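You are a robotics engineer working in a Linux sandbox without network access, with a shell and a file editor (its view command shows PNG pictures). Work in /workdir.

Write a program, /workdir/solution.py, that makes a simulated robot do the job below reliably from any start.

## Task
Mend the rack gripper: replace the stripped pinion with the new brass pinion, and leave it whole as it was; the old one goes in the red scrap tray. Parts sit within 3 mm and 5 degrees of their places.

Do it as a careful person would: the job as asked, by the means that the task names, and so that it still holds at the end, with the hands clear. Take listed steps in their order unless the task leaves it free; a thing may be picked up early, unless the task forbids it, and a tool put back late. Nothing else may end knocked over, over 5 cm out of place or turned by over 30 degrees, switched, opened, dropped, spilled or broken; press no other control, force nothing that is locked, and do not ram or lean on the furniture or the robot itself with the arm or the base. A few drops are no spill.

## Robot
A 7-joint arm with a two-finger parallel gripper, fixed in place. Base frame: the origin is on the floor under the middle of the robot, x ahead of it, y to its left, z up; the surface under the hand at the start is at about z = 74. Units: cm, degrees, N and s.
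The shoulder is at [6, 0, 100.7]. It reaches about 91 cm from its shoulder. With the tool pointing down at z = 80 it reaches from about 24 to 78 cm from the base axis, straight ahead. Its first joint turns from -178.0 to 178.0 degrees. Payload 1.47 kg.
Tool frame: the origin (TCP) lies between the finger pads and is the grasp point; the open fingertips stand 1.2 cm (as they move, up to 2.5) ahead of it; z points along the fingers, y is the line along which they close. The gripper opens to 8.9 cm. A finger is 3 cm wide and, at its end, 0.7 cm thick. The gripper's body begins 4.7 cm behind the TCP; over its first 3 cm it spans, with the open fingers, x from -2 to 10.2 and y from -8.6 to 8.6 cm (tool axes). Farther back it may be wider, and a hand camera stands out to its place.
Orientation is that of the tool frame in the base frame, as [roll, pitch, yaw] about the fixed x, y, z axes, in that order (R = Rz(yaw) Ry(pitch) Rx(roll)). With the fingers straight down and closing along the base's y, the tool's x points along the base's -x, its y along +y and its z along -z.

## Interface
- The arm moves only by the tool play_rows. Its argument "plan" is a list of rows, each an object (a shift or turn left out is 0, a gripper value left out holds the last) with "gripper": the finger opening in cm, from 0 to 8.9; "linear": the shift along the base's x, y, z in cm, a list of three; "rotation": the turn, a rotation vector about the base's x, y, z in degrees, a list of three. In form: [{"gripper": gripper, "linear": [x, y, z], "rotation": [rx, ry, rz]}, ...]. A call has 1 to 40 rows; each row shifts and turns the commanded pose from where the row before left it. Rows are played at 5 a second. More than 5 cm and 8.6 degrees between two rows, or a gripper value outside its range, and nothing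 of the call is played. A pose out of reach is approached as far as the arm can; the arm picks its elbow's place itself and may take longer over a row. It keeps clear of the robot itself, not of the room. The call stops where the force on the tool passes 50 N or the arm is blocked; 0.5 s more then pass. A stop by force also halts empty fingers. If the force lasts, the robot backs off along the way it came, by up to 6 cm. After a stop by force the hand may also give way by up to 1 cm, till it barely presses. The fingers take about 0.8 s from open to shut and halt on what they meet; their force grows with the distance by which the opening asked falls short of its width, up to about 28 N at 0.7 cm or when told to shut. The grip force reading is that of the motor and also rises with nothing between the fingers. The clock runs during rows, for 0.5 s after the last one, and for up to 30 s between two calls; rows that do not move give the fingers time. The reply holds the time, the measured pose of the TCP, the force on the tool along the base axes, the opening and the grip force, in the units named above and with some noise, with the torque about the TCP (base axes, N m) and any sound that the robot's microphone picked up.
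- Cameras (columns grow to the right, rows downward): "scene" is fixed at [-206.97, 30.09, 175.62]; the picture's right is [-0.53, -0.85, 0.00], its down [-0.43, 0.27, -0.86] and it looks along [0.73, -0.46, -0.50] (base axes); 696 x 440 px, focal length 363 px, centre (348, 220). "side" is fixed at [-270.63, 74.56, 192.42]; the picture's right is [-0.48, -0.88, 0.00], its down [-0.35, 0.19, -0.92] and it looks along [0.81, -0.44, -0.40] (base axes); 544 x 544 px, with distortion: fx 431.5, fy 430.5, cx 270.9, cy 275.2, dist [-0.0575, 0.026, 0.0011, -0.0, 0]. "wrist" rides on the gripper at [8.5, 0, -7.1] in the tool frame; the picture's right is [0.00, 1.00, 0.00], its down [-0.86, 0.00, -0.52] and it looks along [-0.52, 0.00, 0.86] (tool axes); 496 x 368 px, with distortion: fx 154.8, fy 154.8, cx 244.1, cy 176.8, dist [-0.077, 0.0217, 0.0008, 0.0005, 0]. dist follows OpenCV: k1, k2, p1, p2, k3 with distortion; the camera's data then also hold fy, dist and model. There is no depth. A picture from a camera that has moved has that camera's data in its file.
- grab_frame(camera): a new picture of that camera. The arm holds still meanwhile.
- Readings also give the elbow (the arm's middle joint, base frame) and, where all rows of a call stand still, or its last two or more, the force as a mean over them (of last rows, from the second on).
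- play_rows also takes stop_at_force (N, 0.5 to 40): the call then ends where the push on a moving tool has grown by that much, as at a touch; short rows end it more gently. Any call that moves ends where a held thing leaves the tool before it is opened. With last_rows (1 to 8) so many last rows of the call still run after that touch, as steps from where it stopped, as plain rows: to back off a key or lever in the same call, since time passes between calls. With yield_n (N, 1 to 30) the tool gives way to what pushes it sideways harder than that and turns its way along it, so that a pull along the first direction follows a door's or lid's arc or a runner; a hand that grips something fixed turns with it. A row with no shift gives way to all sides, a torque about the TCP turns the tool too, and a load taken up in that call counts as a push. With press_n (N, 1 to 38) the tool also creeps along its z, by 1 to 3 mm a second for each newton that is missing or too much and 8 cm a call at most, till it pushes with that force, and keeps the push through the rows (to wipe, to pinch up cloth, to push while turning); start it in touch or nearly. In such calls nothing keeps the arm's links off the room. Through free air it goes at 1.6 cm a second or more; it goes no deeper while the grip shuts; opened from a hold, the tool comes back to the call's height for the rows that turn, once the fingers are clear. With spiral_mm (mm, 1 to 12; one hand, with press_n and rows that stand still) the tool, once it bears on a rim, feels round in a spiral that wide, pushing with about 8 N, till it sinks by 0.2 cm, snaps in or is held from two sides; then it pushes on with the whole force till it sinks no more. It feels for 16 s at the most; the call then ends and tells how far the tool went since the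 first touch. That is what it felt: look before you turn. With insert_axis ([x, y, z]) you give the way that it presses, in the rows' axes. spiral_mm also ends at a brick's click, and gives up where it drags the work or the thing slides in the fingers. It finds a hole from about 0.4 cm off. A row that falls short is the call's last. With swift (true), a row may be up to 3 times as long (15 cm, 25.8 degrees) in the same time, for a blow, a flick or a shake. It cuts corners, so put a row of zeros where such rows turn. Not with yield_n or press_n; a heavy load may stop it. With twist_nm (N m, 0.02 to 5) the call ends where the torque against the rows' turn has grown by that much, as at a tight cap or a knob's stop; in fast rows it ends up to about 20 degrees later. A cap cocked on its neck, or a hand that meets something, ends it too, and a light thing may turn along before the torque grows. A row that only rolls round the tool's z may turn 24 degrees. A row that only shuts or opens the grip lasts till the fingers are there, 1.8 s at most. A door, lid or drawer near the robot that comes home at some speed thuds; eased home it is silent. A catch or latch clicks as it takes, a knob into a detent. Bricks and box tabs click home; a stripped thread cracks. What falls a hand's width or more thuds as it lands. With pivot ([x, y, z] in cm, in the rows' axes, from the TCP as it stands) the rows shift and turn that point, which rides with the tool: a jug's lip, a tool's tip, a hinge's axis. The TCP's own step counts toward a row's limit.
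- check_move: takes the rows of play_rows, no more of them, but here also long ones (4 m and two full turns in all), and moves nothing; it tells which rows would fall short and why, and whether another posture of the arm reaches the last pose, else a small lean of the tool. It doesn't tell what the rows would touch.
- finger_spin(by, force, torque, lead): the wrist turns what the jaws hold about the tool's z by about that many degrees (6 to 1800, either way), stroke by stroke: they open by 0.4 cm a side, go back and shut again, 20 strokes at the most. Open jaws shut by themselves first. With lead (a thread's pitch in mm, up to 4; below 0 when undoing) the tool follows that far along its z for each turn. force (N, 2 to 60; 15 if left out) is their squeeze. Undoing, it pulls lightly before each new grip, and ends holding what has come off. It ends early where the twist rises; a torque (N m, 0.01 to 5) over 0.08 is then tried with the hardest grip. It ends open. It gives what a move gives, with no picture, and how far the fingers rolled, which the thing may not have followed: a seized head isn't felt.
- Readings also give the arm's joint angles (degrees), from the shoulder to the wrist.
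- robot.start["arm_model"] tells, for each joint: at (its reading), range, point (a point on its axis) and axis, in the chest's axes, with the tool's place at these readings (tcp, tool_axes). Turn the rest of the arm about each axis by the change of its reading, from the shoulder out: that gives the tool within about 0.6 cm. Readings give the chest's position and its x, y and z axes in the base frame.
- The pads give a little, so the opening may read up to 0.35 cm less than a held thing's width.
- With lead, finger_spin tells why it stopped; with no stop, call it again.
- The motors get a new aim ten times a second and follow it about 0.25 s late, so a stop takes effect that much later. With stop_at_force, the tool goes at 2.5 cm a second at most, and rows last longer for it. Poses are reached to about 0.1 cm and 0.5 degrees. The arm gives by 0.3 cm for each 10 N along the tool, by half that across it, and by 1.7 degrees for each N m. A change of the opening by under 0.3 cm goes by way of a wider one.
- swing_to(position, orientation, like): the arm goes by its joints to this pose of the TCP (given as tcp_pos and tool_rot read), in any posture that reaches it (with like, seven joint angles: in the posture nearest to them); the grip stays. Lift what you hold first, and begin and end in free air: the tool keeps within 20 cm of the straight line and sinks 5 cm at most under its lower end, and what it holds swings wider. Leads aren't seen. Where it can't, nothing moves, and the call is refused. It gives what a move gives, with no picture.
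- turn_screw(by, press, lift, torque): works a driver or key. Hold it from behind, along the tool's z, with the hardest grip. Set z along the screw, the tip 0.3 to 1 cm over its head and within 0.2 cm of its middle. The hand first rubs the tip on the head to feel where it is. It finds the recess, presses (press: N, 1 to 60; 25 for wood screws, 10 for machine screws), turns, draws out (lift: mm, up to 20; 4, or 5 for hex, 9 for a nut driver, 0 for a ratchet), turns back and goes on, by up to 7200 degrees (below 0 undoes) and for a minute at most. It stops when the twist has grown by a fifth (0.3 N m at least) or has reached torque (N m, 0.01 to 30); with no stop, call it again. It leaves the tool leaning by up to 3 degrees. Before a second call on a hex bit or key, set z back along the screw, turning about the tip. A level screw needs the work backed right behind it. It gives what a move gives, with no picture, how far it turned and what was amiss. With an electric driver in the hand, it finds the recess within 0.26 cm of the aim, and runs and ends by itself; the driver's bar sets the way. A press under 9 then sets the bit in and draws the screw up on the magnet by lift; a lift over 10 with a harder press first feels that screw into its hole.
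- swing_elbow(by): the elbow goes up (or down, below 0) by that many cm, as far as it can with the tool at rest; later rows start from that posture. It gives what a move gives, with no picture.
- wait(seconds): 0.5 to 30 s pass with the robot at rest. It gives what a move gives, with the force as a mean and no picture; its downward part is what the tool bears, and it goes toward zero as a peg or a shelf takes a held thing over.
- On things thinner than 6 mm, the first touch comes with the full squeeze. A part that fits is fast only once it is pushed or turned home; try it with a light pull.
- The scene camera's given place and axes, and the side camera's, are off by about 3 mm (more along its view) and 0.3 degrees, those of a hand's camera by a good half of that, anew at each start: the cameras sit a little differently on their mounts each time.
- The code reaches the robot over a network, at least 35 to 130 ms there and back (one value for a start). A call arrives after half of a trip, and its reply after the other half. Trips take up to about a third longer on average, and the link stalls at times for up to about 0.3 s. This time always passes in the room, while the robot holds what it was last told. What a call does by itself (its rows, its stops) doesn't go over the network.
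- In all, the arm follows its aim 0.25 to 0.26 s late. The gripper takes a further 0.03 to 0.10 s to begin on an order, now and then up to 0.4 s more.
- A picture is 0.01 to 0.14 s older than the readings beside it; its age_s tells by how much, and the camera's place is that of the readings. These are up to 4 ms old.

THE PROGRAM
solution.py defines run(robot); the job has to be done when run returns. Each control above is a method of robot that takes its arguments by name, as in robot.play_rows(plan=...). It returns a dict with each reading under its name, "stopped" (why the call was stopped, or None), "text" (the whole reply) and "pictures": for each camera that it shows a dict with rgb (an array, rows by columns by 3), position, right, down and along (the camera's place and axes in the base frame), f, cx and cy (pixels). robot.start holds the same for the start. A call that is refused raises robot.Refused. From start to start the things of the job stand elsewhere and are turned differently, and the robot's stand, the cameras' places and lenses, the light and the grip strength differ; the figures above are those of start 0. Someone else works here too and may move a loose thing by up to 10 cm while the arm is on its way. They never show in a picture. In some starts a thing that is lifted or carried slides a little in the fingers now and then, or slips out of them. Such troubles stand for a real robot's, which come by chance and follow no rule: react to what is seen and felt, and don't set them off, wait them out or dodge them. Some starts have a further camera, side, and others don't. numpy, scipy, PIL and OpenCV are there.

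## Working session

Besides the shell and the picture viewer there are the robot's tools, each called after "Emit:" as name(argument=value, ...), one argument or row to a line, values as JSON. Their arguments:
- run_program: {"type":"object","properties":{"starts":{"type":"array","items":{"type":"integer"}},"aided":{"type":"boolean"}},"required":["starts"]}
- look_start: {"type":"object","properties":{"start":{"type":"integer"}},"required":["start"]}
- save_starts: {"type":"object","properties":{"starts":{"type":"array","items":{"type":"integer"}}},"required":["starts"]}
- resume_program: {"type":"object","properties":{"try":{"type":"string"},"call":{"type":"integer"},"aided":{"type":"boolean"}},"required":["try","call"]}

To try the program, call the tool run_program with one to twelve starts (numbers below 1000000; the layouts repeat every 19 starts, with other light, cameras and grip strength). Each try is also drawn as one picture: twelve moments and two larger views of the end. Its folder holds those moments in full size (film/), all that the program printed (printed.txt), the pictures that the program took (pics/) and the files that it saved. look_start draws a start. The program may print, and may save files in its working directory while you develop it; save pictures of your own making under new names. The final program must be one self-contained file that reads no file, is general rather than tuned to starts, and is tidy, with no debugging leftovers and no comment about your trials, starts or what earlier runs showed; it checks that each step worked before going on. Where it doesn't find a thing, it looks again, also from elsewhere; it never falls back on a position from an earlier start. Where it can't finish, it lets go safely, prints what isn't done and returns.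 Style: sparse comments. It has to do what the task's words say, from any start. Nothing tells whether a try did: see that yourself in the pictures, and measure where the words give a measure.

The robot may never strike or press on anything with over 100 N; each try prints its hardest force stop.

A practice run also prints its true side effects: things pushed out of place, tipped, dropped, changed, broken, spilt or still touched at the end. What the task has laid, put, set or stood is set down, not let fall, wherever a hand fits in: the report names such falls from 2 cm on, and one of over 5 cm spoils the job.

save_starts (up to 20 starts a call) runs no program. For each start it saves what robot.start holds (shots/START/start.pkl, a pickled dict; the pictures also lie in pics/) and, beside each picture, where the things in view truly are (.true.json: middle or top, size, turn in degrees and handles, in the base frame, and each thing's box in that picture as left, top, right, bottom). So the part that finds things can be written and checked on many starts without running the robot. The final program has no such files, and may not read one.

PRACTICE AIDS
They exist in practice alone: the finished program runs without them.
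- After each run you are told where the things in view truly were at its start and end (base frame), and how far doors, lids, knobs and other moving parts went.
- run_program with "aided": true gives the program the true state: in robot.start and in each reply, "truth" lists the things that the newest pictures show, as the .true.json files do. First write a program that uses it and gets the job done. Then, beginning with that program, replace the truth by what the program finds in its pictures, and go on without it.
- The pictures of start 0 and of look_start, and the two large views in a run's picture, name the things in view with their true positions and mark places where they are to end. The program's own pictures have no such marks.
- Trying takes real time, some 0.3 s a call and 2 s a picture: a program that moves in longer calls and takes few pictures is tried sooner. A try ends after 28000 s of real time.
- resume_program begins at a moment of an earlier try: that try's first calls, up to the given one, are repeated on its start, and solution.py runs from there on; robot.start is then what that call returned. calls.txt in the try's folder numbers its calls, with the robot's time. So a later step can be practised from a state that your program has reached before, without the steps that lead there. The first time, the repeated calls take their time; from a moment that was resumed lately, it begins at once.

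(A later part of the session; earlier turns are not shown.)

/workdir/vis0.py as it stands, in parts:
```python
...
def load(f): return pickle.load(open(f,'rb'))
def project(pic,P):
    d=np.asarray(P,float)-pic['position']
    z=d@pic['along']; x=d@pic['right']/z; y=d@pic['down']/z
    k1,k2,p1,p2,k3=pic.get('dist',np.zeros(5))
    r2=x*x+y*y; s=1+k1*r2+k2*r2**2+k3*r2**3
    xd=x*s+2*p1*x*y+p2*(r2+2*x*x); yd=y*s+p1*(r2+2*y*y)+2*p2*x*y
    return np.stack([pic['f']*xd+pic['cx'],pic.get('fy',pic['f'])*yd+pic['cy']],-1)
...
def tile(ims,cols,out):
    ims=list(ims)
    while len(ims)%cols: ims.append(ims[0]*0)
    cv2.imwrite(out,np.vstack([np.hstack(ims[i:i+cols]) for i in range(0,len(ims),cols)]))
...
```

View /workdir/tmp/a.png

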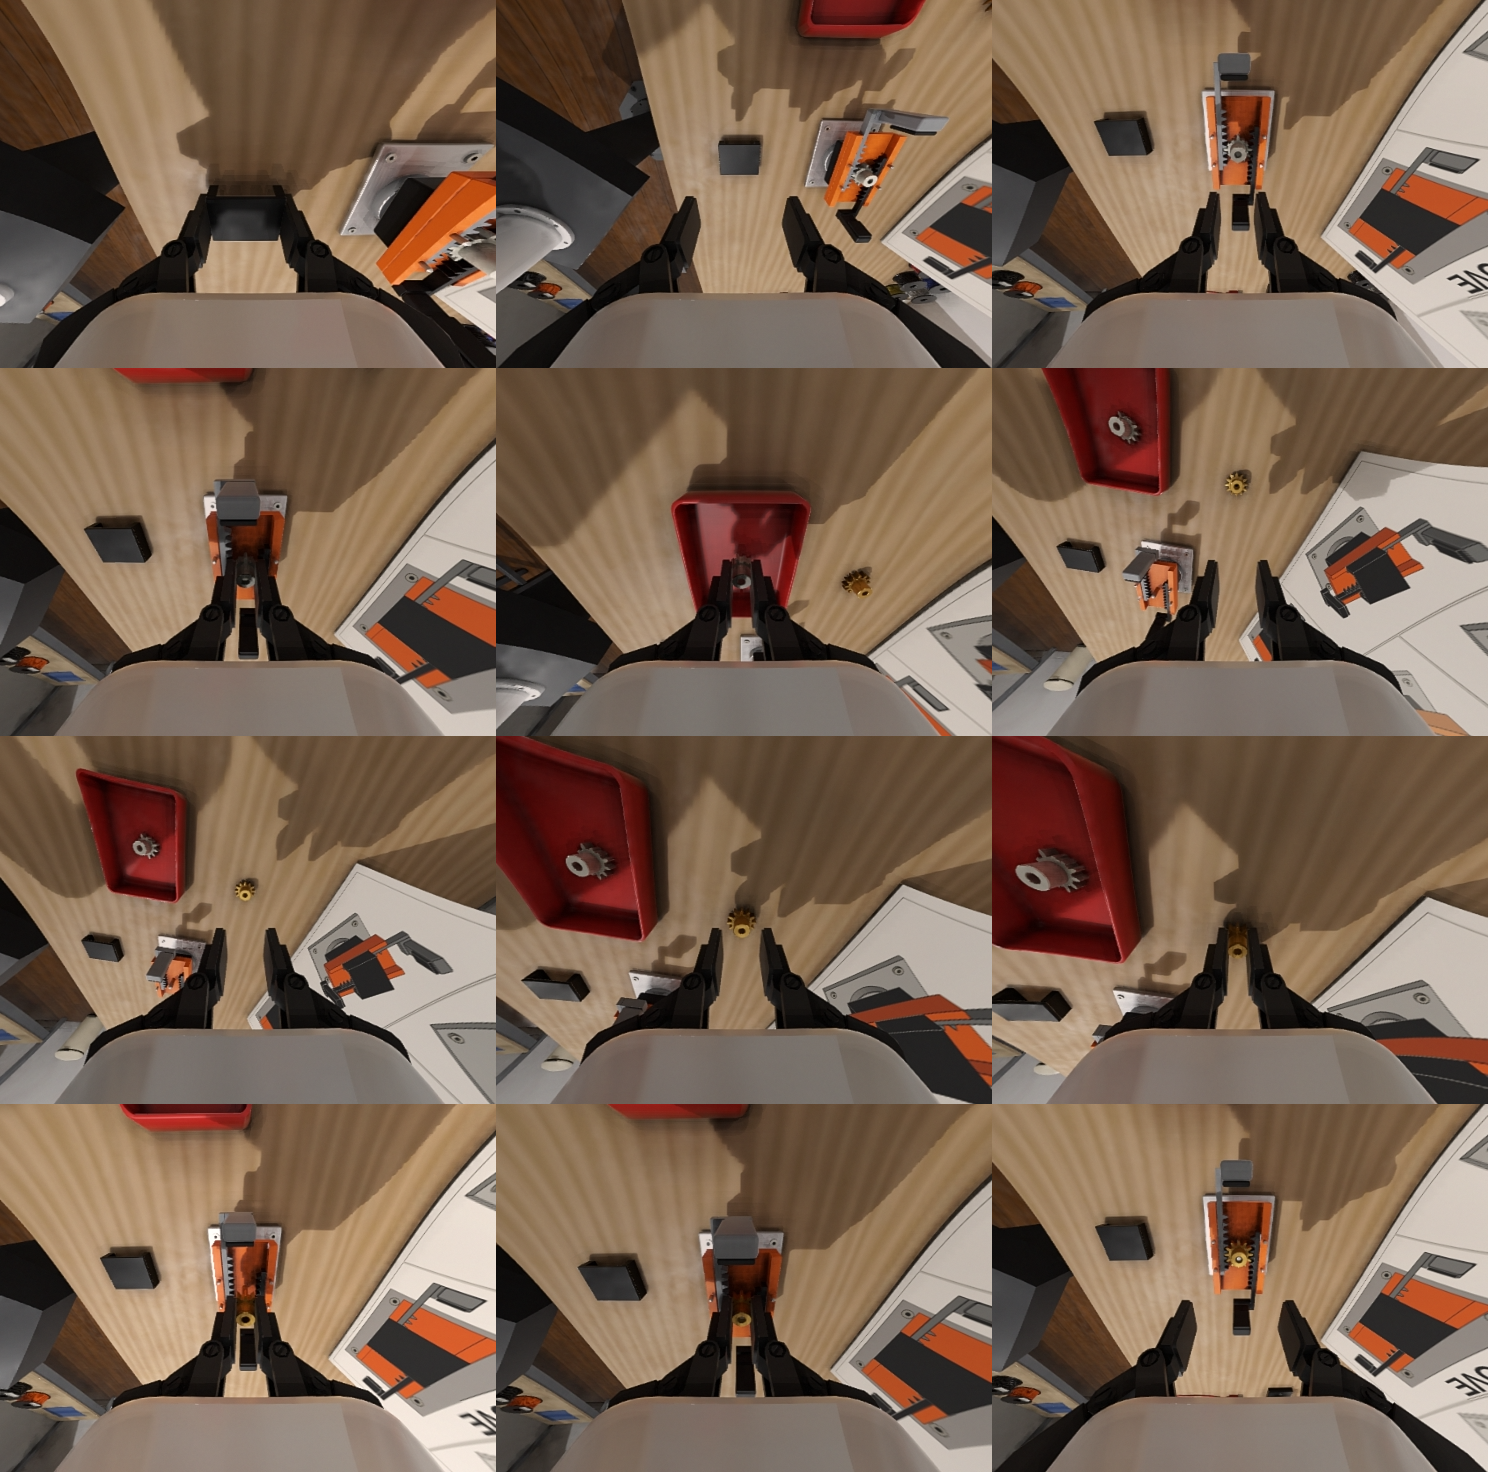

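```bash
cd /workdir; python3 - <<'E'
from vis0 import *
import re,json,glob
np.set_printoptions(precision=1,suppress=True,linewidth=200)
d=load('shots/0/start.pkl'); print(d.keys()); print(d['arm_model'])
for s in range(19):
    d=load(f'shots/{s}/start.pkl'); T=json.load(open(glob.glob(f'shots/{s}/pics/*scene.true.json')[0]))
    p=np.array(d['tcp_pos']); 
    c=[t for t in (T if isinstance(T,list) else T['things']) if t['name']=='gear cover']
    c=np.array(c[0].get('centre')) if c else np.zeros(3)
    print(s,p,'r %.0f az %.0f'%(np.hypot(p[0]-6,p[1]),np.degrees(np.arctan2(p[1],p[0]-6))),d['joint angles'],'| r %.0f az %.0f z %.1f'%(np.hypot(c[0]-6,c[1]),np.degrees(np.arctan2(c[1],c[0]-6)),c[2]))
for s in (19,22,24,27):
    print(s)
    L=[l for l in open(f'runs/011_start{s}/printed.txt') if ' J [' in l]
    for l in L[:10]+L[10::8]:
        print('  ',re.search(r' at (\[.*?\])',l).group(1),re.search(r' J (\[.*?\])',l).group(1))
E
```

```text
dict_keys(['stopped', 'text', 'time_s', 'tcp_pos', 'tool_rot', 'contact_force', 'torque', 'gripper_width', 'finger_force', 'joint angles', 'elbow', 'chest position', 'chest axes', 'pictures', 'arm_model'])
{'at': [60.35, -23.52, -21.53, 114.98, -8.45, 87.11, -139.1], 'range': [[-175.0, 175.0], [-116.0, 118.0], [-175.0, 175.0], [-3.0, 181.0], [-175.0, 175.0], [-95.0, 178.0], [-175.0, 175.0]], 'point': [[6.0, 0.0, 0.0], [6.0, 0.0, 0.0], [0.21, -10.16, 26.87], [4.1, -7.22, 28.81], [31.0, 14.56, 34.74], [31.0, 14.56, 34.74], [36.75, 19.53, 25.03]], 'axis': [[0.0, 0.0, 1.0], [-0.869, 0.4947, 0.0], [-0.1975, -0.3469, 0.9169], [-0.6419, 0.7526, 0.1465], [0.755, 0.6538, -0.0507], [-0.6546, 0.7559, -0.0003], [0.0001, -0.0003, -1.0]], 'slides': [False, False, False, False, False, False, False], 'tcp': [36.75, 19.53, 10.05], 'tool_axes': [[-1.0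, 0.0001, 0.0], [0.0001, 1.0, -0.0003], [0.0001, -0.0003, -1.0]]}
0 [ 36.8  19.5 110.7] r 36 az 32 [60.3, -23.5, -21.5, 115.0, -8.4, 87.1, -139.1] | r 55 az 56 z 80.3
1 [ 22.1  38.9 110.3] r 42 az 68 [66.2, -10.9, 1.2, 106.1, 0.2, 84.7, -112.7] | r 58 az 65 z 80.3
2 [ 11.2  41.2 107.6] r 42 az 83 [82.0, -12.4, 0.8, 112.2, 0.2, 80.3, -97.3] | r 58 az 65 z 80.3
3 [ 22.4  30.1 110.5] r 34 az 61 [61.0, -25.6, 0.3, 118.8, 0.2, 86.8, -118.7] | r 57 az 61 z 80.3
4 [ 40.5  26.  105. ] r 43 az 37 [37.8, -9.3, -0.7, 113.4, -0.1, 75.9, -142.9] | r 60 az 55 z 80.3
5 [ 30.8  42.2 103.4] r 49 az 60 [59.5, 2.1, 0.1, 103.5, 0.0, 74.4, -120.4] | r 54 az 67 z 80.3
6 [  2.7  37.9 103.1] r 38 az 95 [94.4, -19.1, 0.5, 125.7, 0.2, 73.4, -85.2] | r 54 az 67 z 80.3
7 [ -1.4  44.6 105.7] r 45 az 99 [98.4, -5.4, 0.9, 108.1, 0.1, 77.3, -80.7] | r 65 az 68 z 80.3
8 [ -3.2  39.  103.9] r 40 az 103 [102.9, -15.1, 0.3, 120.8, 0.1, 74.3, -76.8] | r 60 az 55 z 80.3
9 [ 20.   37.6 107.6] r 40 az 70 [66.1, -15.0, 3.1, 114.7, 0.8, 80.3, -111.1] | r 61 az 59 z 80.3
10 [ 20.1  41.8 101.1] r 44 az 71 [69.4, -6.9, 1.9, 117.2, 0.2, 69.7, -108.8] | r 58 az 65 z 80.3
11 [  1.9  51.5 103.3] r 52 az 95 [94.3, 7.4, 0.2, 97.1, 0.0, 75.5, -85.4] | r 60 az 55 z 80.3
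12 [ 15.7  33.1 102.3] r 35 az 74 [74.5, -26.0, -0.7, 132.5, -0.3, 73.5, -106.0] | r 67 az 72 z 80.3
13 [ 12.6  45.1 102.7] r 46 az 82 [81.0, -4.5, 0.6, 112.0, 0.1, 72.5, -98.4] | r 58 az 76 z 80.3
14 [-15.   44.7 102. ] r 49 az 115 [71.4, 4.2, 45.3, 104.7, -3.1, 72.4, -62.4] | r 56 az 72 z 80.3
15 [ 36.1  39.3 110.4] r 50 az 52 [52.5, 3.9, -0.1, 89.8, 0.0, 86.3, -127.6] | r 44 az 14 z 80.3
16 [ -3.6  37.  106.1] r 38 az 105 [103.7, -18.8, 0.7, 120.5, 0.2, 78.4, -75.6] | r 57 az 61 z 80.3
17 [  2.1  36.5 106.9] r 37 az 96 [95.7, -21.7, 0.3, 121.6, 0.1, 80.1, -84.1] | r 55 az 56 z 80.3
18 [-10.9  36.7 100.7] r 40 az 115 [113.0, -13.9, 1.6, 124.9, 0.4, 68.9, -65.7] | r 62 az 74 z 80.3
19
   [46.11, 12.38, 107.07] [72.0, -18.0, -46.8, 111.8, -13.3, 81.0, -143.2]
   [46.96, -9.46, 107.02] [57.8, -25.0, -57.6, 111.1, -20.9, 83.6, -136.9]
   [41.7, 30.19, 99.72] [81.5, -2.1, -40.7, 113.7, -1.6, 67.7, -148.4]
   [23.13, 48.83, 99.93] [97.5, 9.0, -28.9, 101.9, 4.4, 70.1, -122.3]
   [35.88, 41.52, 100.12] [88.4, 8.5, -36.5, 102.9, 5.3, 70.5, -64.4]
   [40.28, 46.25, 86.91] [75.3, 28.3, -25.8, 98.5, 14.2, 56.7, -145.9]
   [40.06, 42.93, 87.91] [70.3, 23.2, -29.3, 105.7, 36.5, 60.4, -112.5]
   [37.0, 43.79, 87.01] [94.4, 25.0, -44.3, 108.9, 21.1, 54.5, -39.7]
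   [39.51, 43.75, 86.6] [82.2, 25.2, -33.4, 105.7, 16.7, 54.0, -93.9]
   [37.47, 45.82, 85.09] [83.4, 27.2, -31.6, 105.2, 17.5, 52.4, -91.2]
   [37.2, 45.66, 81.9] [83.7, 29.9, -31.3, 107.2, 20.2, 48.4, -92.9]
   [27.35, 35.74, 86.81] [94.5, -2.2, -35.2, 136.7, -2.1, 45.3, -74.2]
   [21.1, 56.35, 87.99] [98.6, 29.1, -28.5, 96.2, 15.8, 58.4, -70.1]
   [31.39, 53.22, 77.37] [86.2, 40.2, -25.6, 97.6, 22.2, 47.4, -87.2]
   [39.32, 43.77, 86.51] [82.3, 24.9, -33.3, 106.2, 16.6, 53.5, -93.5]
   [37.42, 45.71, 83.26] [83.2, 28.6, -31.0, 106.4, 18.7, 49.9, -92.0]
22
   [-5.57, 40.24, 106.94] [103.5, -12.0, 2.3, 112.9, 0.5, 78.8, -155.5]
   [15.91, 41.01, 106.99] [90.9, -11.3, -13.0, 111.7, -2.4, 79.5, -152.7]
   [38.13, 33.86, 100.14] [72.8, -1.8, -26.0, 113.1, -0.8, 68.7, -142.8]
   [19.7, 52.29, 100.24] [90.7, 13.2, -17.4, 95.3, 4.0, 72.2, -117.3]
   [32.39, 45.19, 99.95] [83.4, 10.2, -26.0, 100.2, 5.0, 70.7, -58.8]
   [36.76, 50.06, 86.99] [72.8, 29.1, -17.2, 95.3, 9.8, 57.3, -137.9]
   [36.59, 46.63, 88.01] [68.1, 22.2, -20.6, 105.7, 33.7, 56.8, -105.8]
   [33.45, 47.54, 87.0] [89.7, 24.2, -33.4, 106.4, 16.2, 53.8, -30.9]
   [35.91, 47.35, 86.45] [78.6, 25.0, -23.7, 103.7, 11.7, 53.7, -85.1]
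   [33.74, 49.28, 84.98] [81.6, 27.5, -24.0, 102.8, 13.4, 52.6, -83.3]
   [33.61, 49.43, 81.89] [80.6, 30.4, -22.4, 103.8, 14.6, 48.8, -83.9]
   [23.81, 39.63, 86.89] [89.8, 1.4, -24.0, 132.9, 0.4, 45.8, -69.6]
   [17.52, 60.09, 88.13] [94.6, 33.2, -20.0, 87.6, 12.4, 61.1, -63.2]
   [28.93, 66.45, 77.44] [77.2, 63.2, -13.0, 52.3, 12.9, 65.7, -80.4]
   [35.73, 47.2, 86.37] [79.4, 24.8, -24.4, 104.2, 12.3, 53.5, -85.5]
   [33.78, 49.46, 83.25] [79.4, 29.0, -21.4, 103.1, 13.3, 50.3, -83.0]
24
   [19.06, 39.97, 106.95] [77.8, -11.3, -5.2, 112.0, -1.2, 79.4, -154.0]
   [37.41, 28.02, 106.94] [62.4, -12.0, -18.5, 112.2, -3.5, 79.2, -151.9]
   [30.6, 34.08, 100.08] [65.7, -10.9, -10.6, 122.8, -2.5, 67.8, -133.9]
   [12.47, 52.26, 100.12] [77.5, 9.9, 6.1, 99.2, -1.5, 71.0, -106.1]
   [25.25, 45.07, 99.99] [68.8, 2.7, -1.9, 108.3, 0.0, 68.9, -48.0]
   [29.65, 49.9, 86.84] [59.9, 21.9, 5.3, 105.2, -2.6, 53.4, -123.5]
   [29.43, 46.5, 88.02] [55.0, 13.2, 1.7, 117.7, 26.5, 48.0, -96.2]
   [26.42, 47.36, 86.94] [71.0, 15.0, -4.5, 115.0, 1.3, 49.8, -13.8]
   [28.81, 47.33, 86.54] [64.5, 17.2, -0.2, 112.5, -0.3, 50.4, -70.8]
   [26.71, 49.35, 85.1] [66.2, 20.1, 1.1, 111.0, -0.2, 48.9, -67.8]
   [26.7, 49.42, 81.81] [65.9, 23.4, 1.4, 112.2, -0.5, 44.4, -67.6]
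   [16.75, 39.41, 86.97] [70.1, -3.5, 4.6, 138.3, 0.4, 45.1, -60.6]
   [10.57, 59.94, 87.94] [81.8, 29.9, 4.7, 90.9, -2.7, 59.3, -47.7]
   [36.55, 41.94, 77.58] [72.4, 27.0, -19.1, 117.0, 14.1, 38.0, 48.2]
   [28.71, 47.3, 86.44] [65.5, 17.0, -1.3, 113.1, 0.9, 49.7, -71.3]
   [26.74, 49.44, 83.42] [66.6, 21.8, 0.8, 111.4, -0.7, 46.8, -67.2]
27
   [46.62, 10.54, 106.97] [92.2, -31.1, -60.3, 111.2, -26.8, 85.8, -131.4]
   [46.38, -11.27, 106.89] [71.1, -39.8, -62.6, 110.0, -34.6, 91.0, -124.9]
   [45.2, 33.83, 99.82] [157.3, -23.3, -105.2, 100.8, -23.5, 74.3, -132.3]
   [33.4, 45.57, 100.04] [175.3, -42.9, -91.7, 95.2, -43.1, 85.0, -102.2]
   [35.16, 45.41, 100.14] [175.5, -47.4, -89.7, 92.9, -47.3, 87.9, -83.2]
   [35.26, 45.43, 99.94] [175.5, -47.5, -89.9, 92.9, -47.4, 87.8, -83.4]
   [37.64, 45.43, 97.05] [175.4, -49.2, -95.2, 91.9, -44.6, 83.5, -79.0]
```

```bash
cd /workdir; cat > data.py <<'E'
from vis0 import *
import glob,os
def dirv(a): return np.array([np.cos(np.radians(a)),np.sin(np.radians(a)),0])
def run_pics(d):
    out=[]
    for f in sorted(glob.glob(d+'/*.pkl')):
        p=load(f); p['name']=os.path.basename(f)[:-4]; p['file']=f; out.append(p)
    return out
def T(p,name):
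    for t in p.get('truth') or []:
        if t['name']==name and 'centre' in t: return t
E
python3 - <<'E'
from data import *
np.set_printoptions(precision=2,suppress=True,linewidth=200)
def samp(p,P):
    q=project(p,P).round().astype(int); ok=(q[:,0]>=0)&(q[:,0]<496)&(q[:,1]>=0)&(q[:,1]<200)
    if ok.sum()==0: return np.full(3,np.nan)
    c=p['rgb'][q[ok,1],q[ok,0]].astype(float)+4
    l=np.log(c); return np.median(np.c_[l[:,0]-l[:,1],l[:,1]-l[:,2],c.max(1)],0)
for s in range(19,29):
    ps=run_pics(f'runs/011_start{s}')
    if len(ps)<10: continue
    for p in (ps[3],ps[8]):
        t=T(ps[8],'gear cover'); c=np.array(t['centre']); u,v=dirv(t['yaw']),dirv(t['yaw']+90); c[2]=0; Z=np.array([0,0,1])
        o=samp(p,np.array([c+a*u+b*v+78.6*Z for a in(-4,-3.5,-3) for b in(0,.5,1)]))
        w=samp(p,np.array([c+a*u+b*v+74*Z for a in range(-8,9) for b in(-9,-11,-13)]))
        k=samp(p,np.array([c+a*u+b*v+81.1*Z for a in(-1,0,1) for b in(-1,0,1)]))
        tb=T(p,'brass pinion'); b=samp(p,np.array([np.array(tb['centre'])+.7*dirv(a) for a in range(0,360,30)])) if tb else np.full(3,np.nan)
        tr=T(p,'red scrap tray'); r=samp(p,np.array([np.array(tr['centre'])+2*dirv(a) for a in range(0,360,30)])) if tr else np.full(3,np.nan)
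        g=p['rgb'][320:360,200:300].reshape(-1,3).astype(float)+4; l=np.log(g); g=np.median(np.c_[l[:,0]-l[:,1],l[:,1]-l[:,2],g.max(1)],0)
        print(s,'wood',w,'or',o,'blk',k,'brass',b,'red',r,'body',g)
E
```

```text
19 wood [  0.16   0.27 207.  ] or [  0.95   1.12 146.  ] blk [ 0.04  0.04 49.  ] brass [  0.23   0.56 181.  ] red [  1.28   0.12 204.5 ] body [  0.03   0.06 133.  ]
19 wood [  0.15   0.24 219.  ] or [  0.95   0.9  117.  ] blk [ 0.01  0.04 66.  ] brass [ 0.43  0.91 99.5 ] red [nan nan nan] body [  0.08   0.1  172.  ]
20 wood [  0.13   0.23 169.  ] or [  0.66   0.66 118.  ] blk [ 0.  0. 37.] brass [  0.37   0.84 111.  ] red [  1.29   0.07 169.  ] body [ 0.    0.02 95.  ]
20 wood [  0.13   0.22 186.  ] or [  0.87   0.95 120.  ] blk [ 0.  0. 55.] brass [nan nan nan] red [nan nan nan] body [  0.05   0.05 142.  ]
21 wood [  0.14   0.22 176.  ] or [  0.82   1.02 141.  ] blk [ 0.   -0.05 39.  ] brass [  0.12   0.44 185.5 ] red [  1.28   0.05 175.5 ] body [  0.     0.01 111.  ]
21 wood [  0.13   0.2  179.  ] or [  0.9    0.96 133.  ] blk [-0.02 -0.02 54.  ] brass [  0.34   0.95 118.  ] red [nan nan nan] body [  0.05   0.05 153.  ]
22 wood [  0.18   0.24 182.  ] or [  0.93   1.02 132.  ] blk [ 0.02  0.   41.  ] brass [  0.35   0.84 109.5 ] red [  1.3    0.09 182.  ] body [  0.04   0.03 105.  ]
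22 wood [  0.18   0.22 170.  ] or [  0.91   0.83 112.  ] blk [ 0.02  0.   53.  ] brass [nan nan nan] red [nan nan nan] body [  0.1    0.08 134.  ]
23 wood [  0.18   0.26 208.  ] or [  0.84   1.06 162.  ] blk [ 0.03  0.02 48.  ] brass [  0.23   0.63 182.  ] red [  1.27   0.09 211.5 ] body [  0.04   0.04 139.  ]
23 wood [  0.17   0.23 204.  ] or [  0.92   0.93 133.  ] blk [ 0.04  0.02 64.  ] brass [  0.12   0.22 222.  ] red [nan nan nan] body [  0.09   0.06 179.  ]
24 wood [  0.23   0.28 193.  ] or [  0.84   1.03 169.  ] blk [ 0.08  0.05 41.  ] brass [nan nan nan] red [  1.38   0.12 184.  ] body [  0.09   0.07 106.  ]
24 wood [  0.22   0.26 181.  ] or [  0.87   0.83 146.  ] blk [ 0.08  0.04 47.  ] brass [nan nan nan] red [nan nan nan] body [  0.13   0.1  137.  ]
25 wood [  0.15   0.23 203.  ] or [  0.84   1.02 178.  ] blk [ 0.02 -0.02 46.  ] brass [  0.41   0.95 116.  ] red [  1.22   0.05 209.  ] body [ -0.01   0.01 139.  ]
25 wood [  0.15   0.21 185.  ] or [  0.89   0.97 120.  ] blk [ 0.  0. 56.] brass [nan nan nan] red [nan nan nan] body [  0.03   0.03 164.  ]
26 wood [  0.16   0.25 195.  ] or [  0.83   1.06 165.  ] blk [ 0.02  0.02 45.  ] brass [  0.16   0.53 165.5 ] red [  1.26   0.1  191.5 ] body [  0.02   0.06 114.  ]
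26 wood [  0.15   0.24 207.  ] or [  0.9   1.  117. ] blk [ 0.    0.03 65.  ] brass [  0.29   0.75 162.  ] red [nan nan nan] body [  0.06   0.09 170.  ]
28 wood [  0.16   0.27 180.  ] or [  0.81   1.07 166.  ] blk [ 0.03  0.   37.  ] brass [nan nan nan] red [  1.3   0.1 177. ] body [  0.02   0.05 122.  ]
28 wood [  0.15   0.25 190.  ] or [  0.87   0.93 134.  ] blk [ 0.02  0.02 55.  ] brass [nan nan nan] red [nan nan nan] body [  0.05   0.08 156.  ]
```

```bash
cd /workdir; python3 - <<'E'
from data import *
ims=[]
for s in (20,21,22,23,24,25,26,27,28):
    ims.append(load(f'runs/011_start{s}/03_map.pkl')['rgb'][:,:,::-1].copy())
for s in (13,15,17):
    ims.append(load(f'shots/{s}/start.pkl')['pictures']['wrist']['rgb'][:,:,::-1].copy())
tile(ims,3,'tmp/a.png')
E
```

```text
(no output)
```

View /workdir/tmp/a.png

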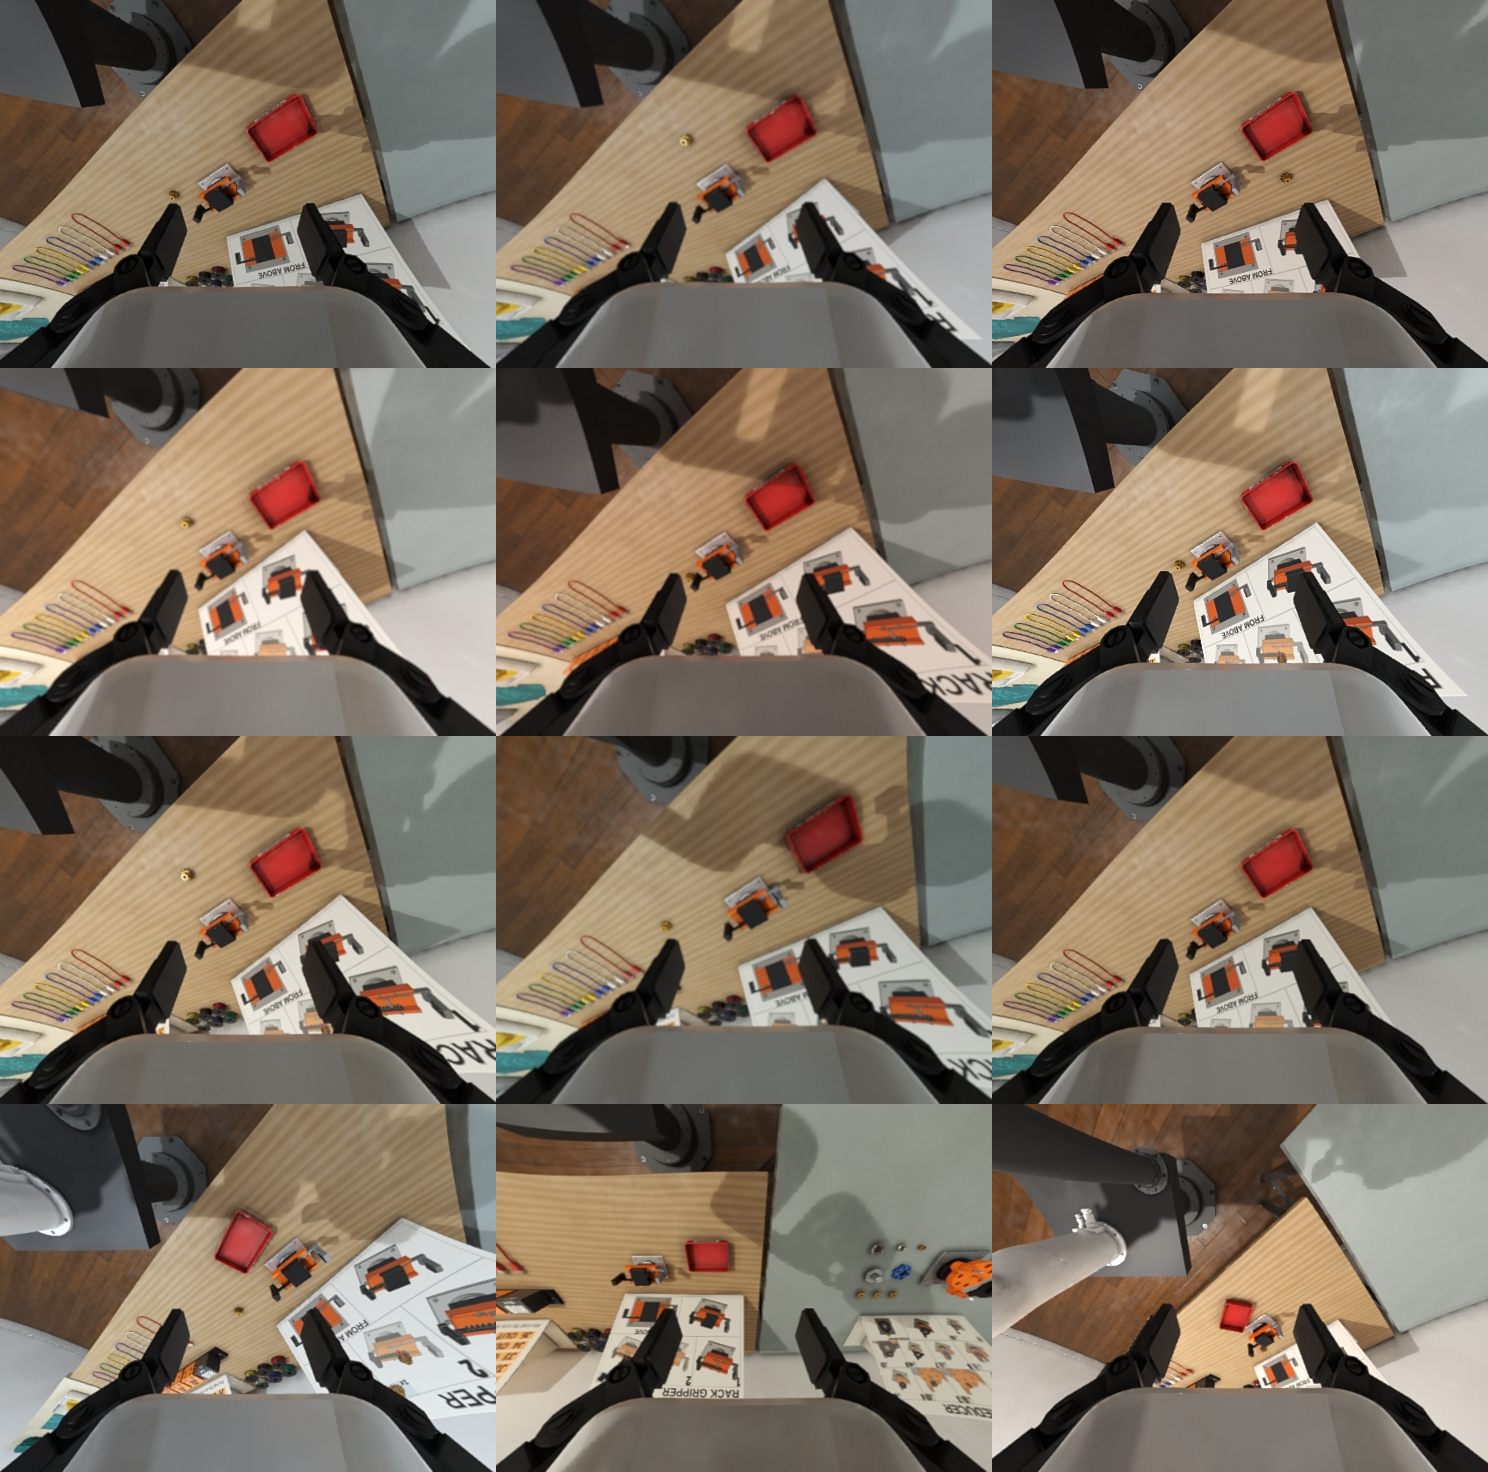

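```bash
cd /workdir; python3 - <<'E'
from data import *
ims=[]
for s in (19,20,21,22,23,24,26,28):
    for n,name in (('22_bview','brass pinion'),('24_bnear','brass pinion'),('25_bgrip','brass pinion'),('27_bcarry','brass pinion'),('28_bover','brass pinion'),('30_bleft','brass pinion'),('16_open','stripped pinion'),('17_ogrip','stripped pinion')):
        p=load(f'runs/011_start{s}/{n}.pkl'); t=T(p,name)
        q=project(p,t['centre']).round().astype(int) if t else np.array([244,200])
        im=p['rgb'][q[1]-30:q[1]+30,q[0]-30:q[0]+30,::-1]
        ims.append(cv2.resize(im,None,fx=3.2,fy=3.2,interpolation=cv2.INTER_CUBIC))
tile(ims,8,'tmp/a.png')
E
```

```text
(no output)
```

View /workdir/tmp/a.png

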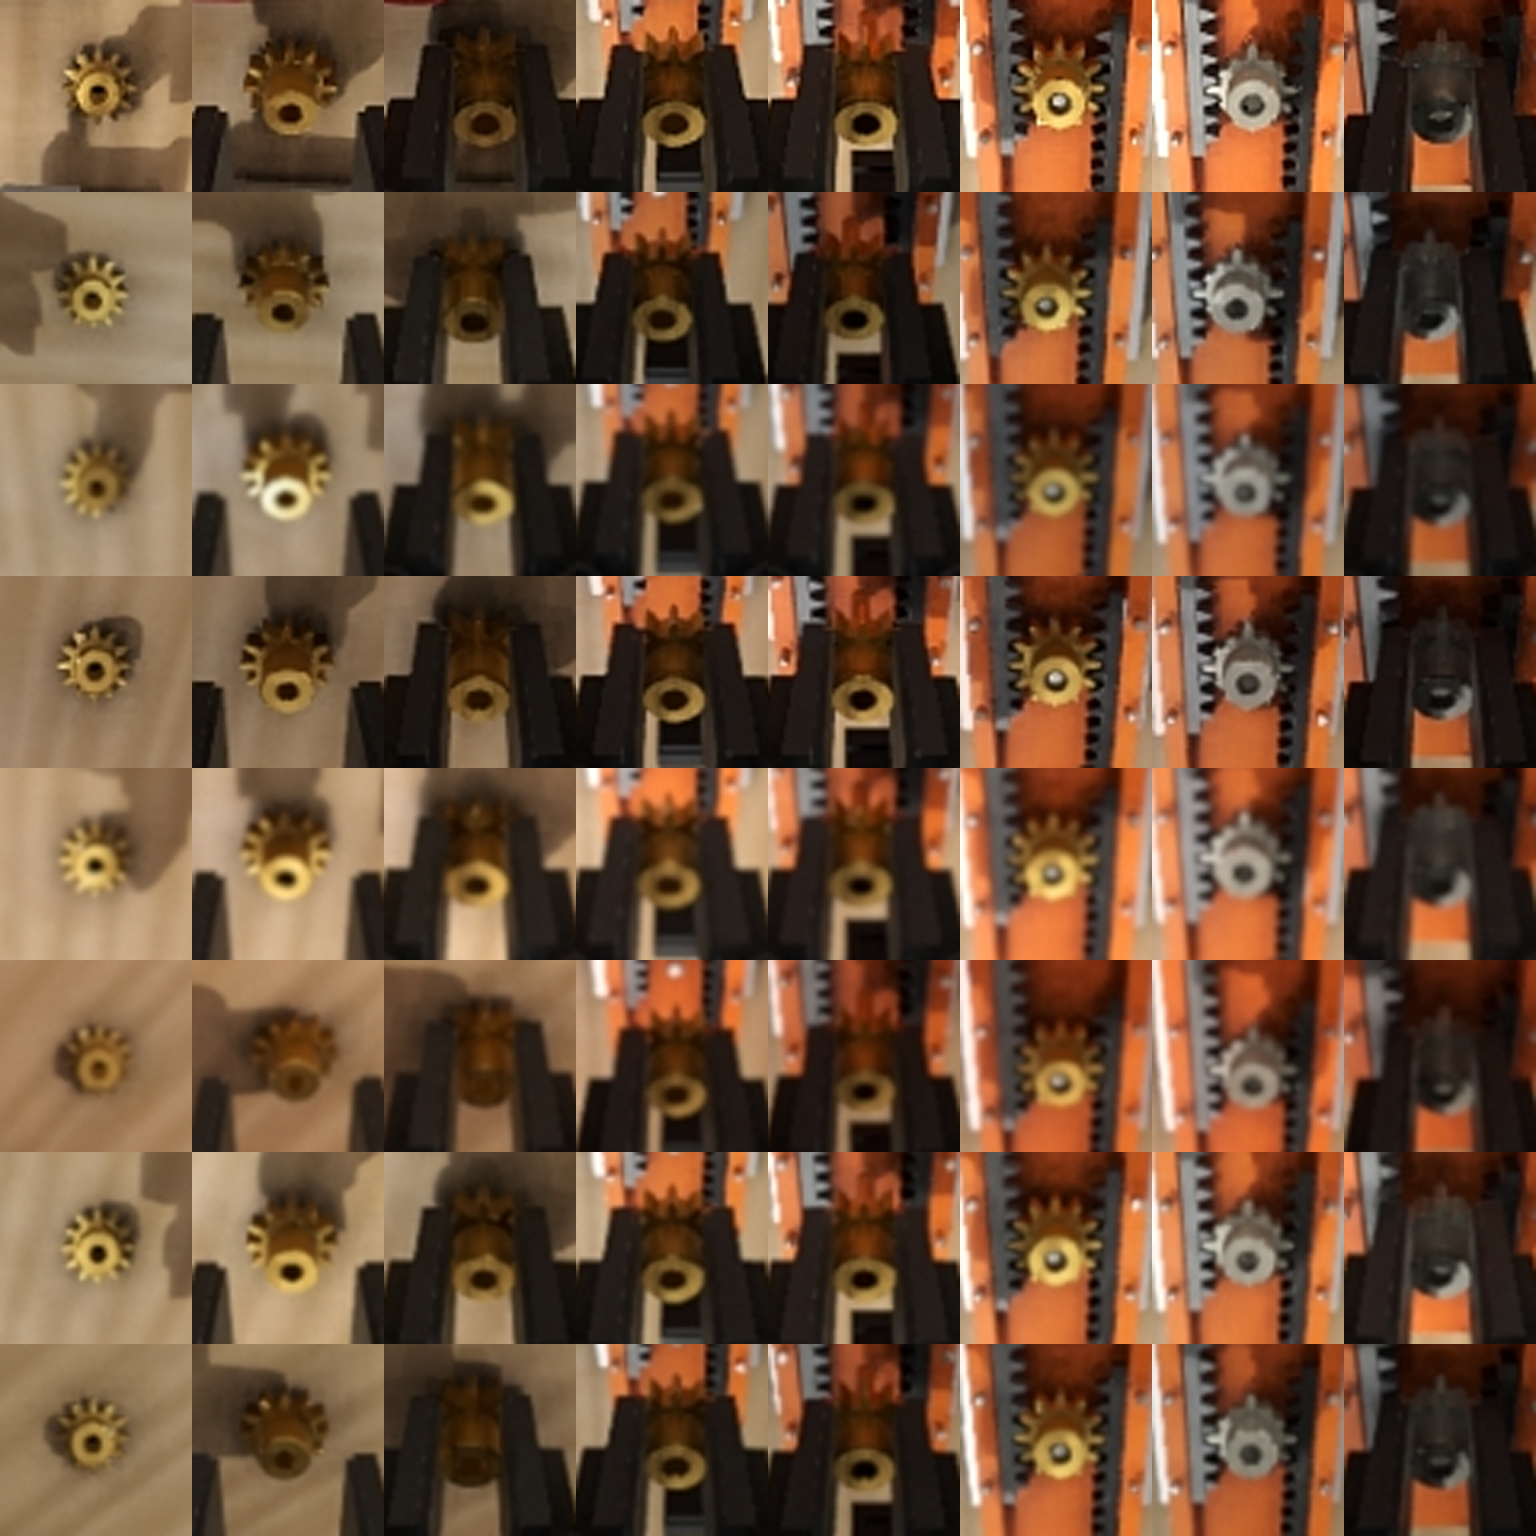

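```bash
cd /workdir; python3 - <<'E'
from data import *
ims=[]
for s,n in ((21,'03_map'),(24,'02_map'),(22,'22_bview'),(26,'08_house')):
    p=load(f'runs/011_start{s}/{n}.pkl'); l=np.log(cv2.GaussianBlur(p['rgb'].astype(np.float32),(0,0),0.6)+5)
    a=l[...,0]-l[...,1]; b=l[...,1]-l[...,2]
    f=lambda x,lo,hi: cv2.applyColorMap(np.clip((x-lo)/(hi-lo)*255,0,255).astype(np.uint8),cv2.COLORMAP_TURBO)[:290]
    ims+= [p['rgb'][:290,:,::-1],f(a,-.1,.9),f(b,-.1,.9),f(b-a,-.2,.6)]
tile(ims,4,'tmp/a.png')
E
```

```text
(no output)
```

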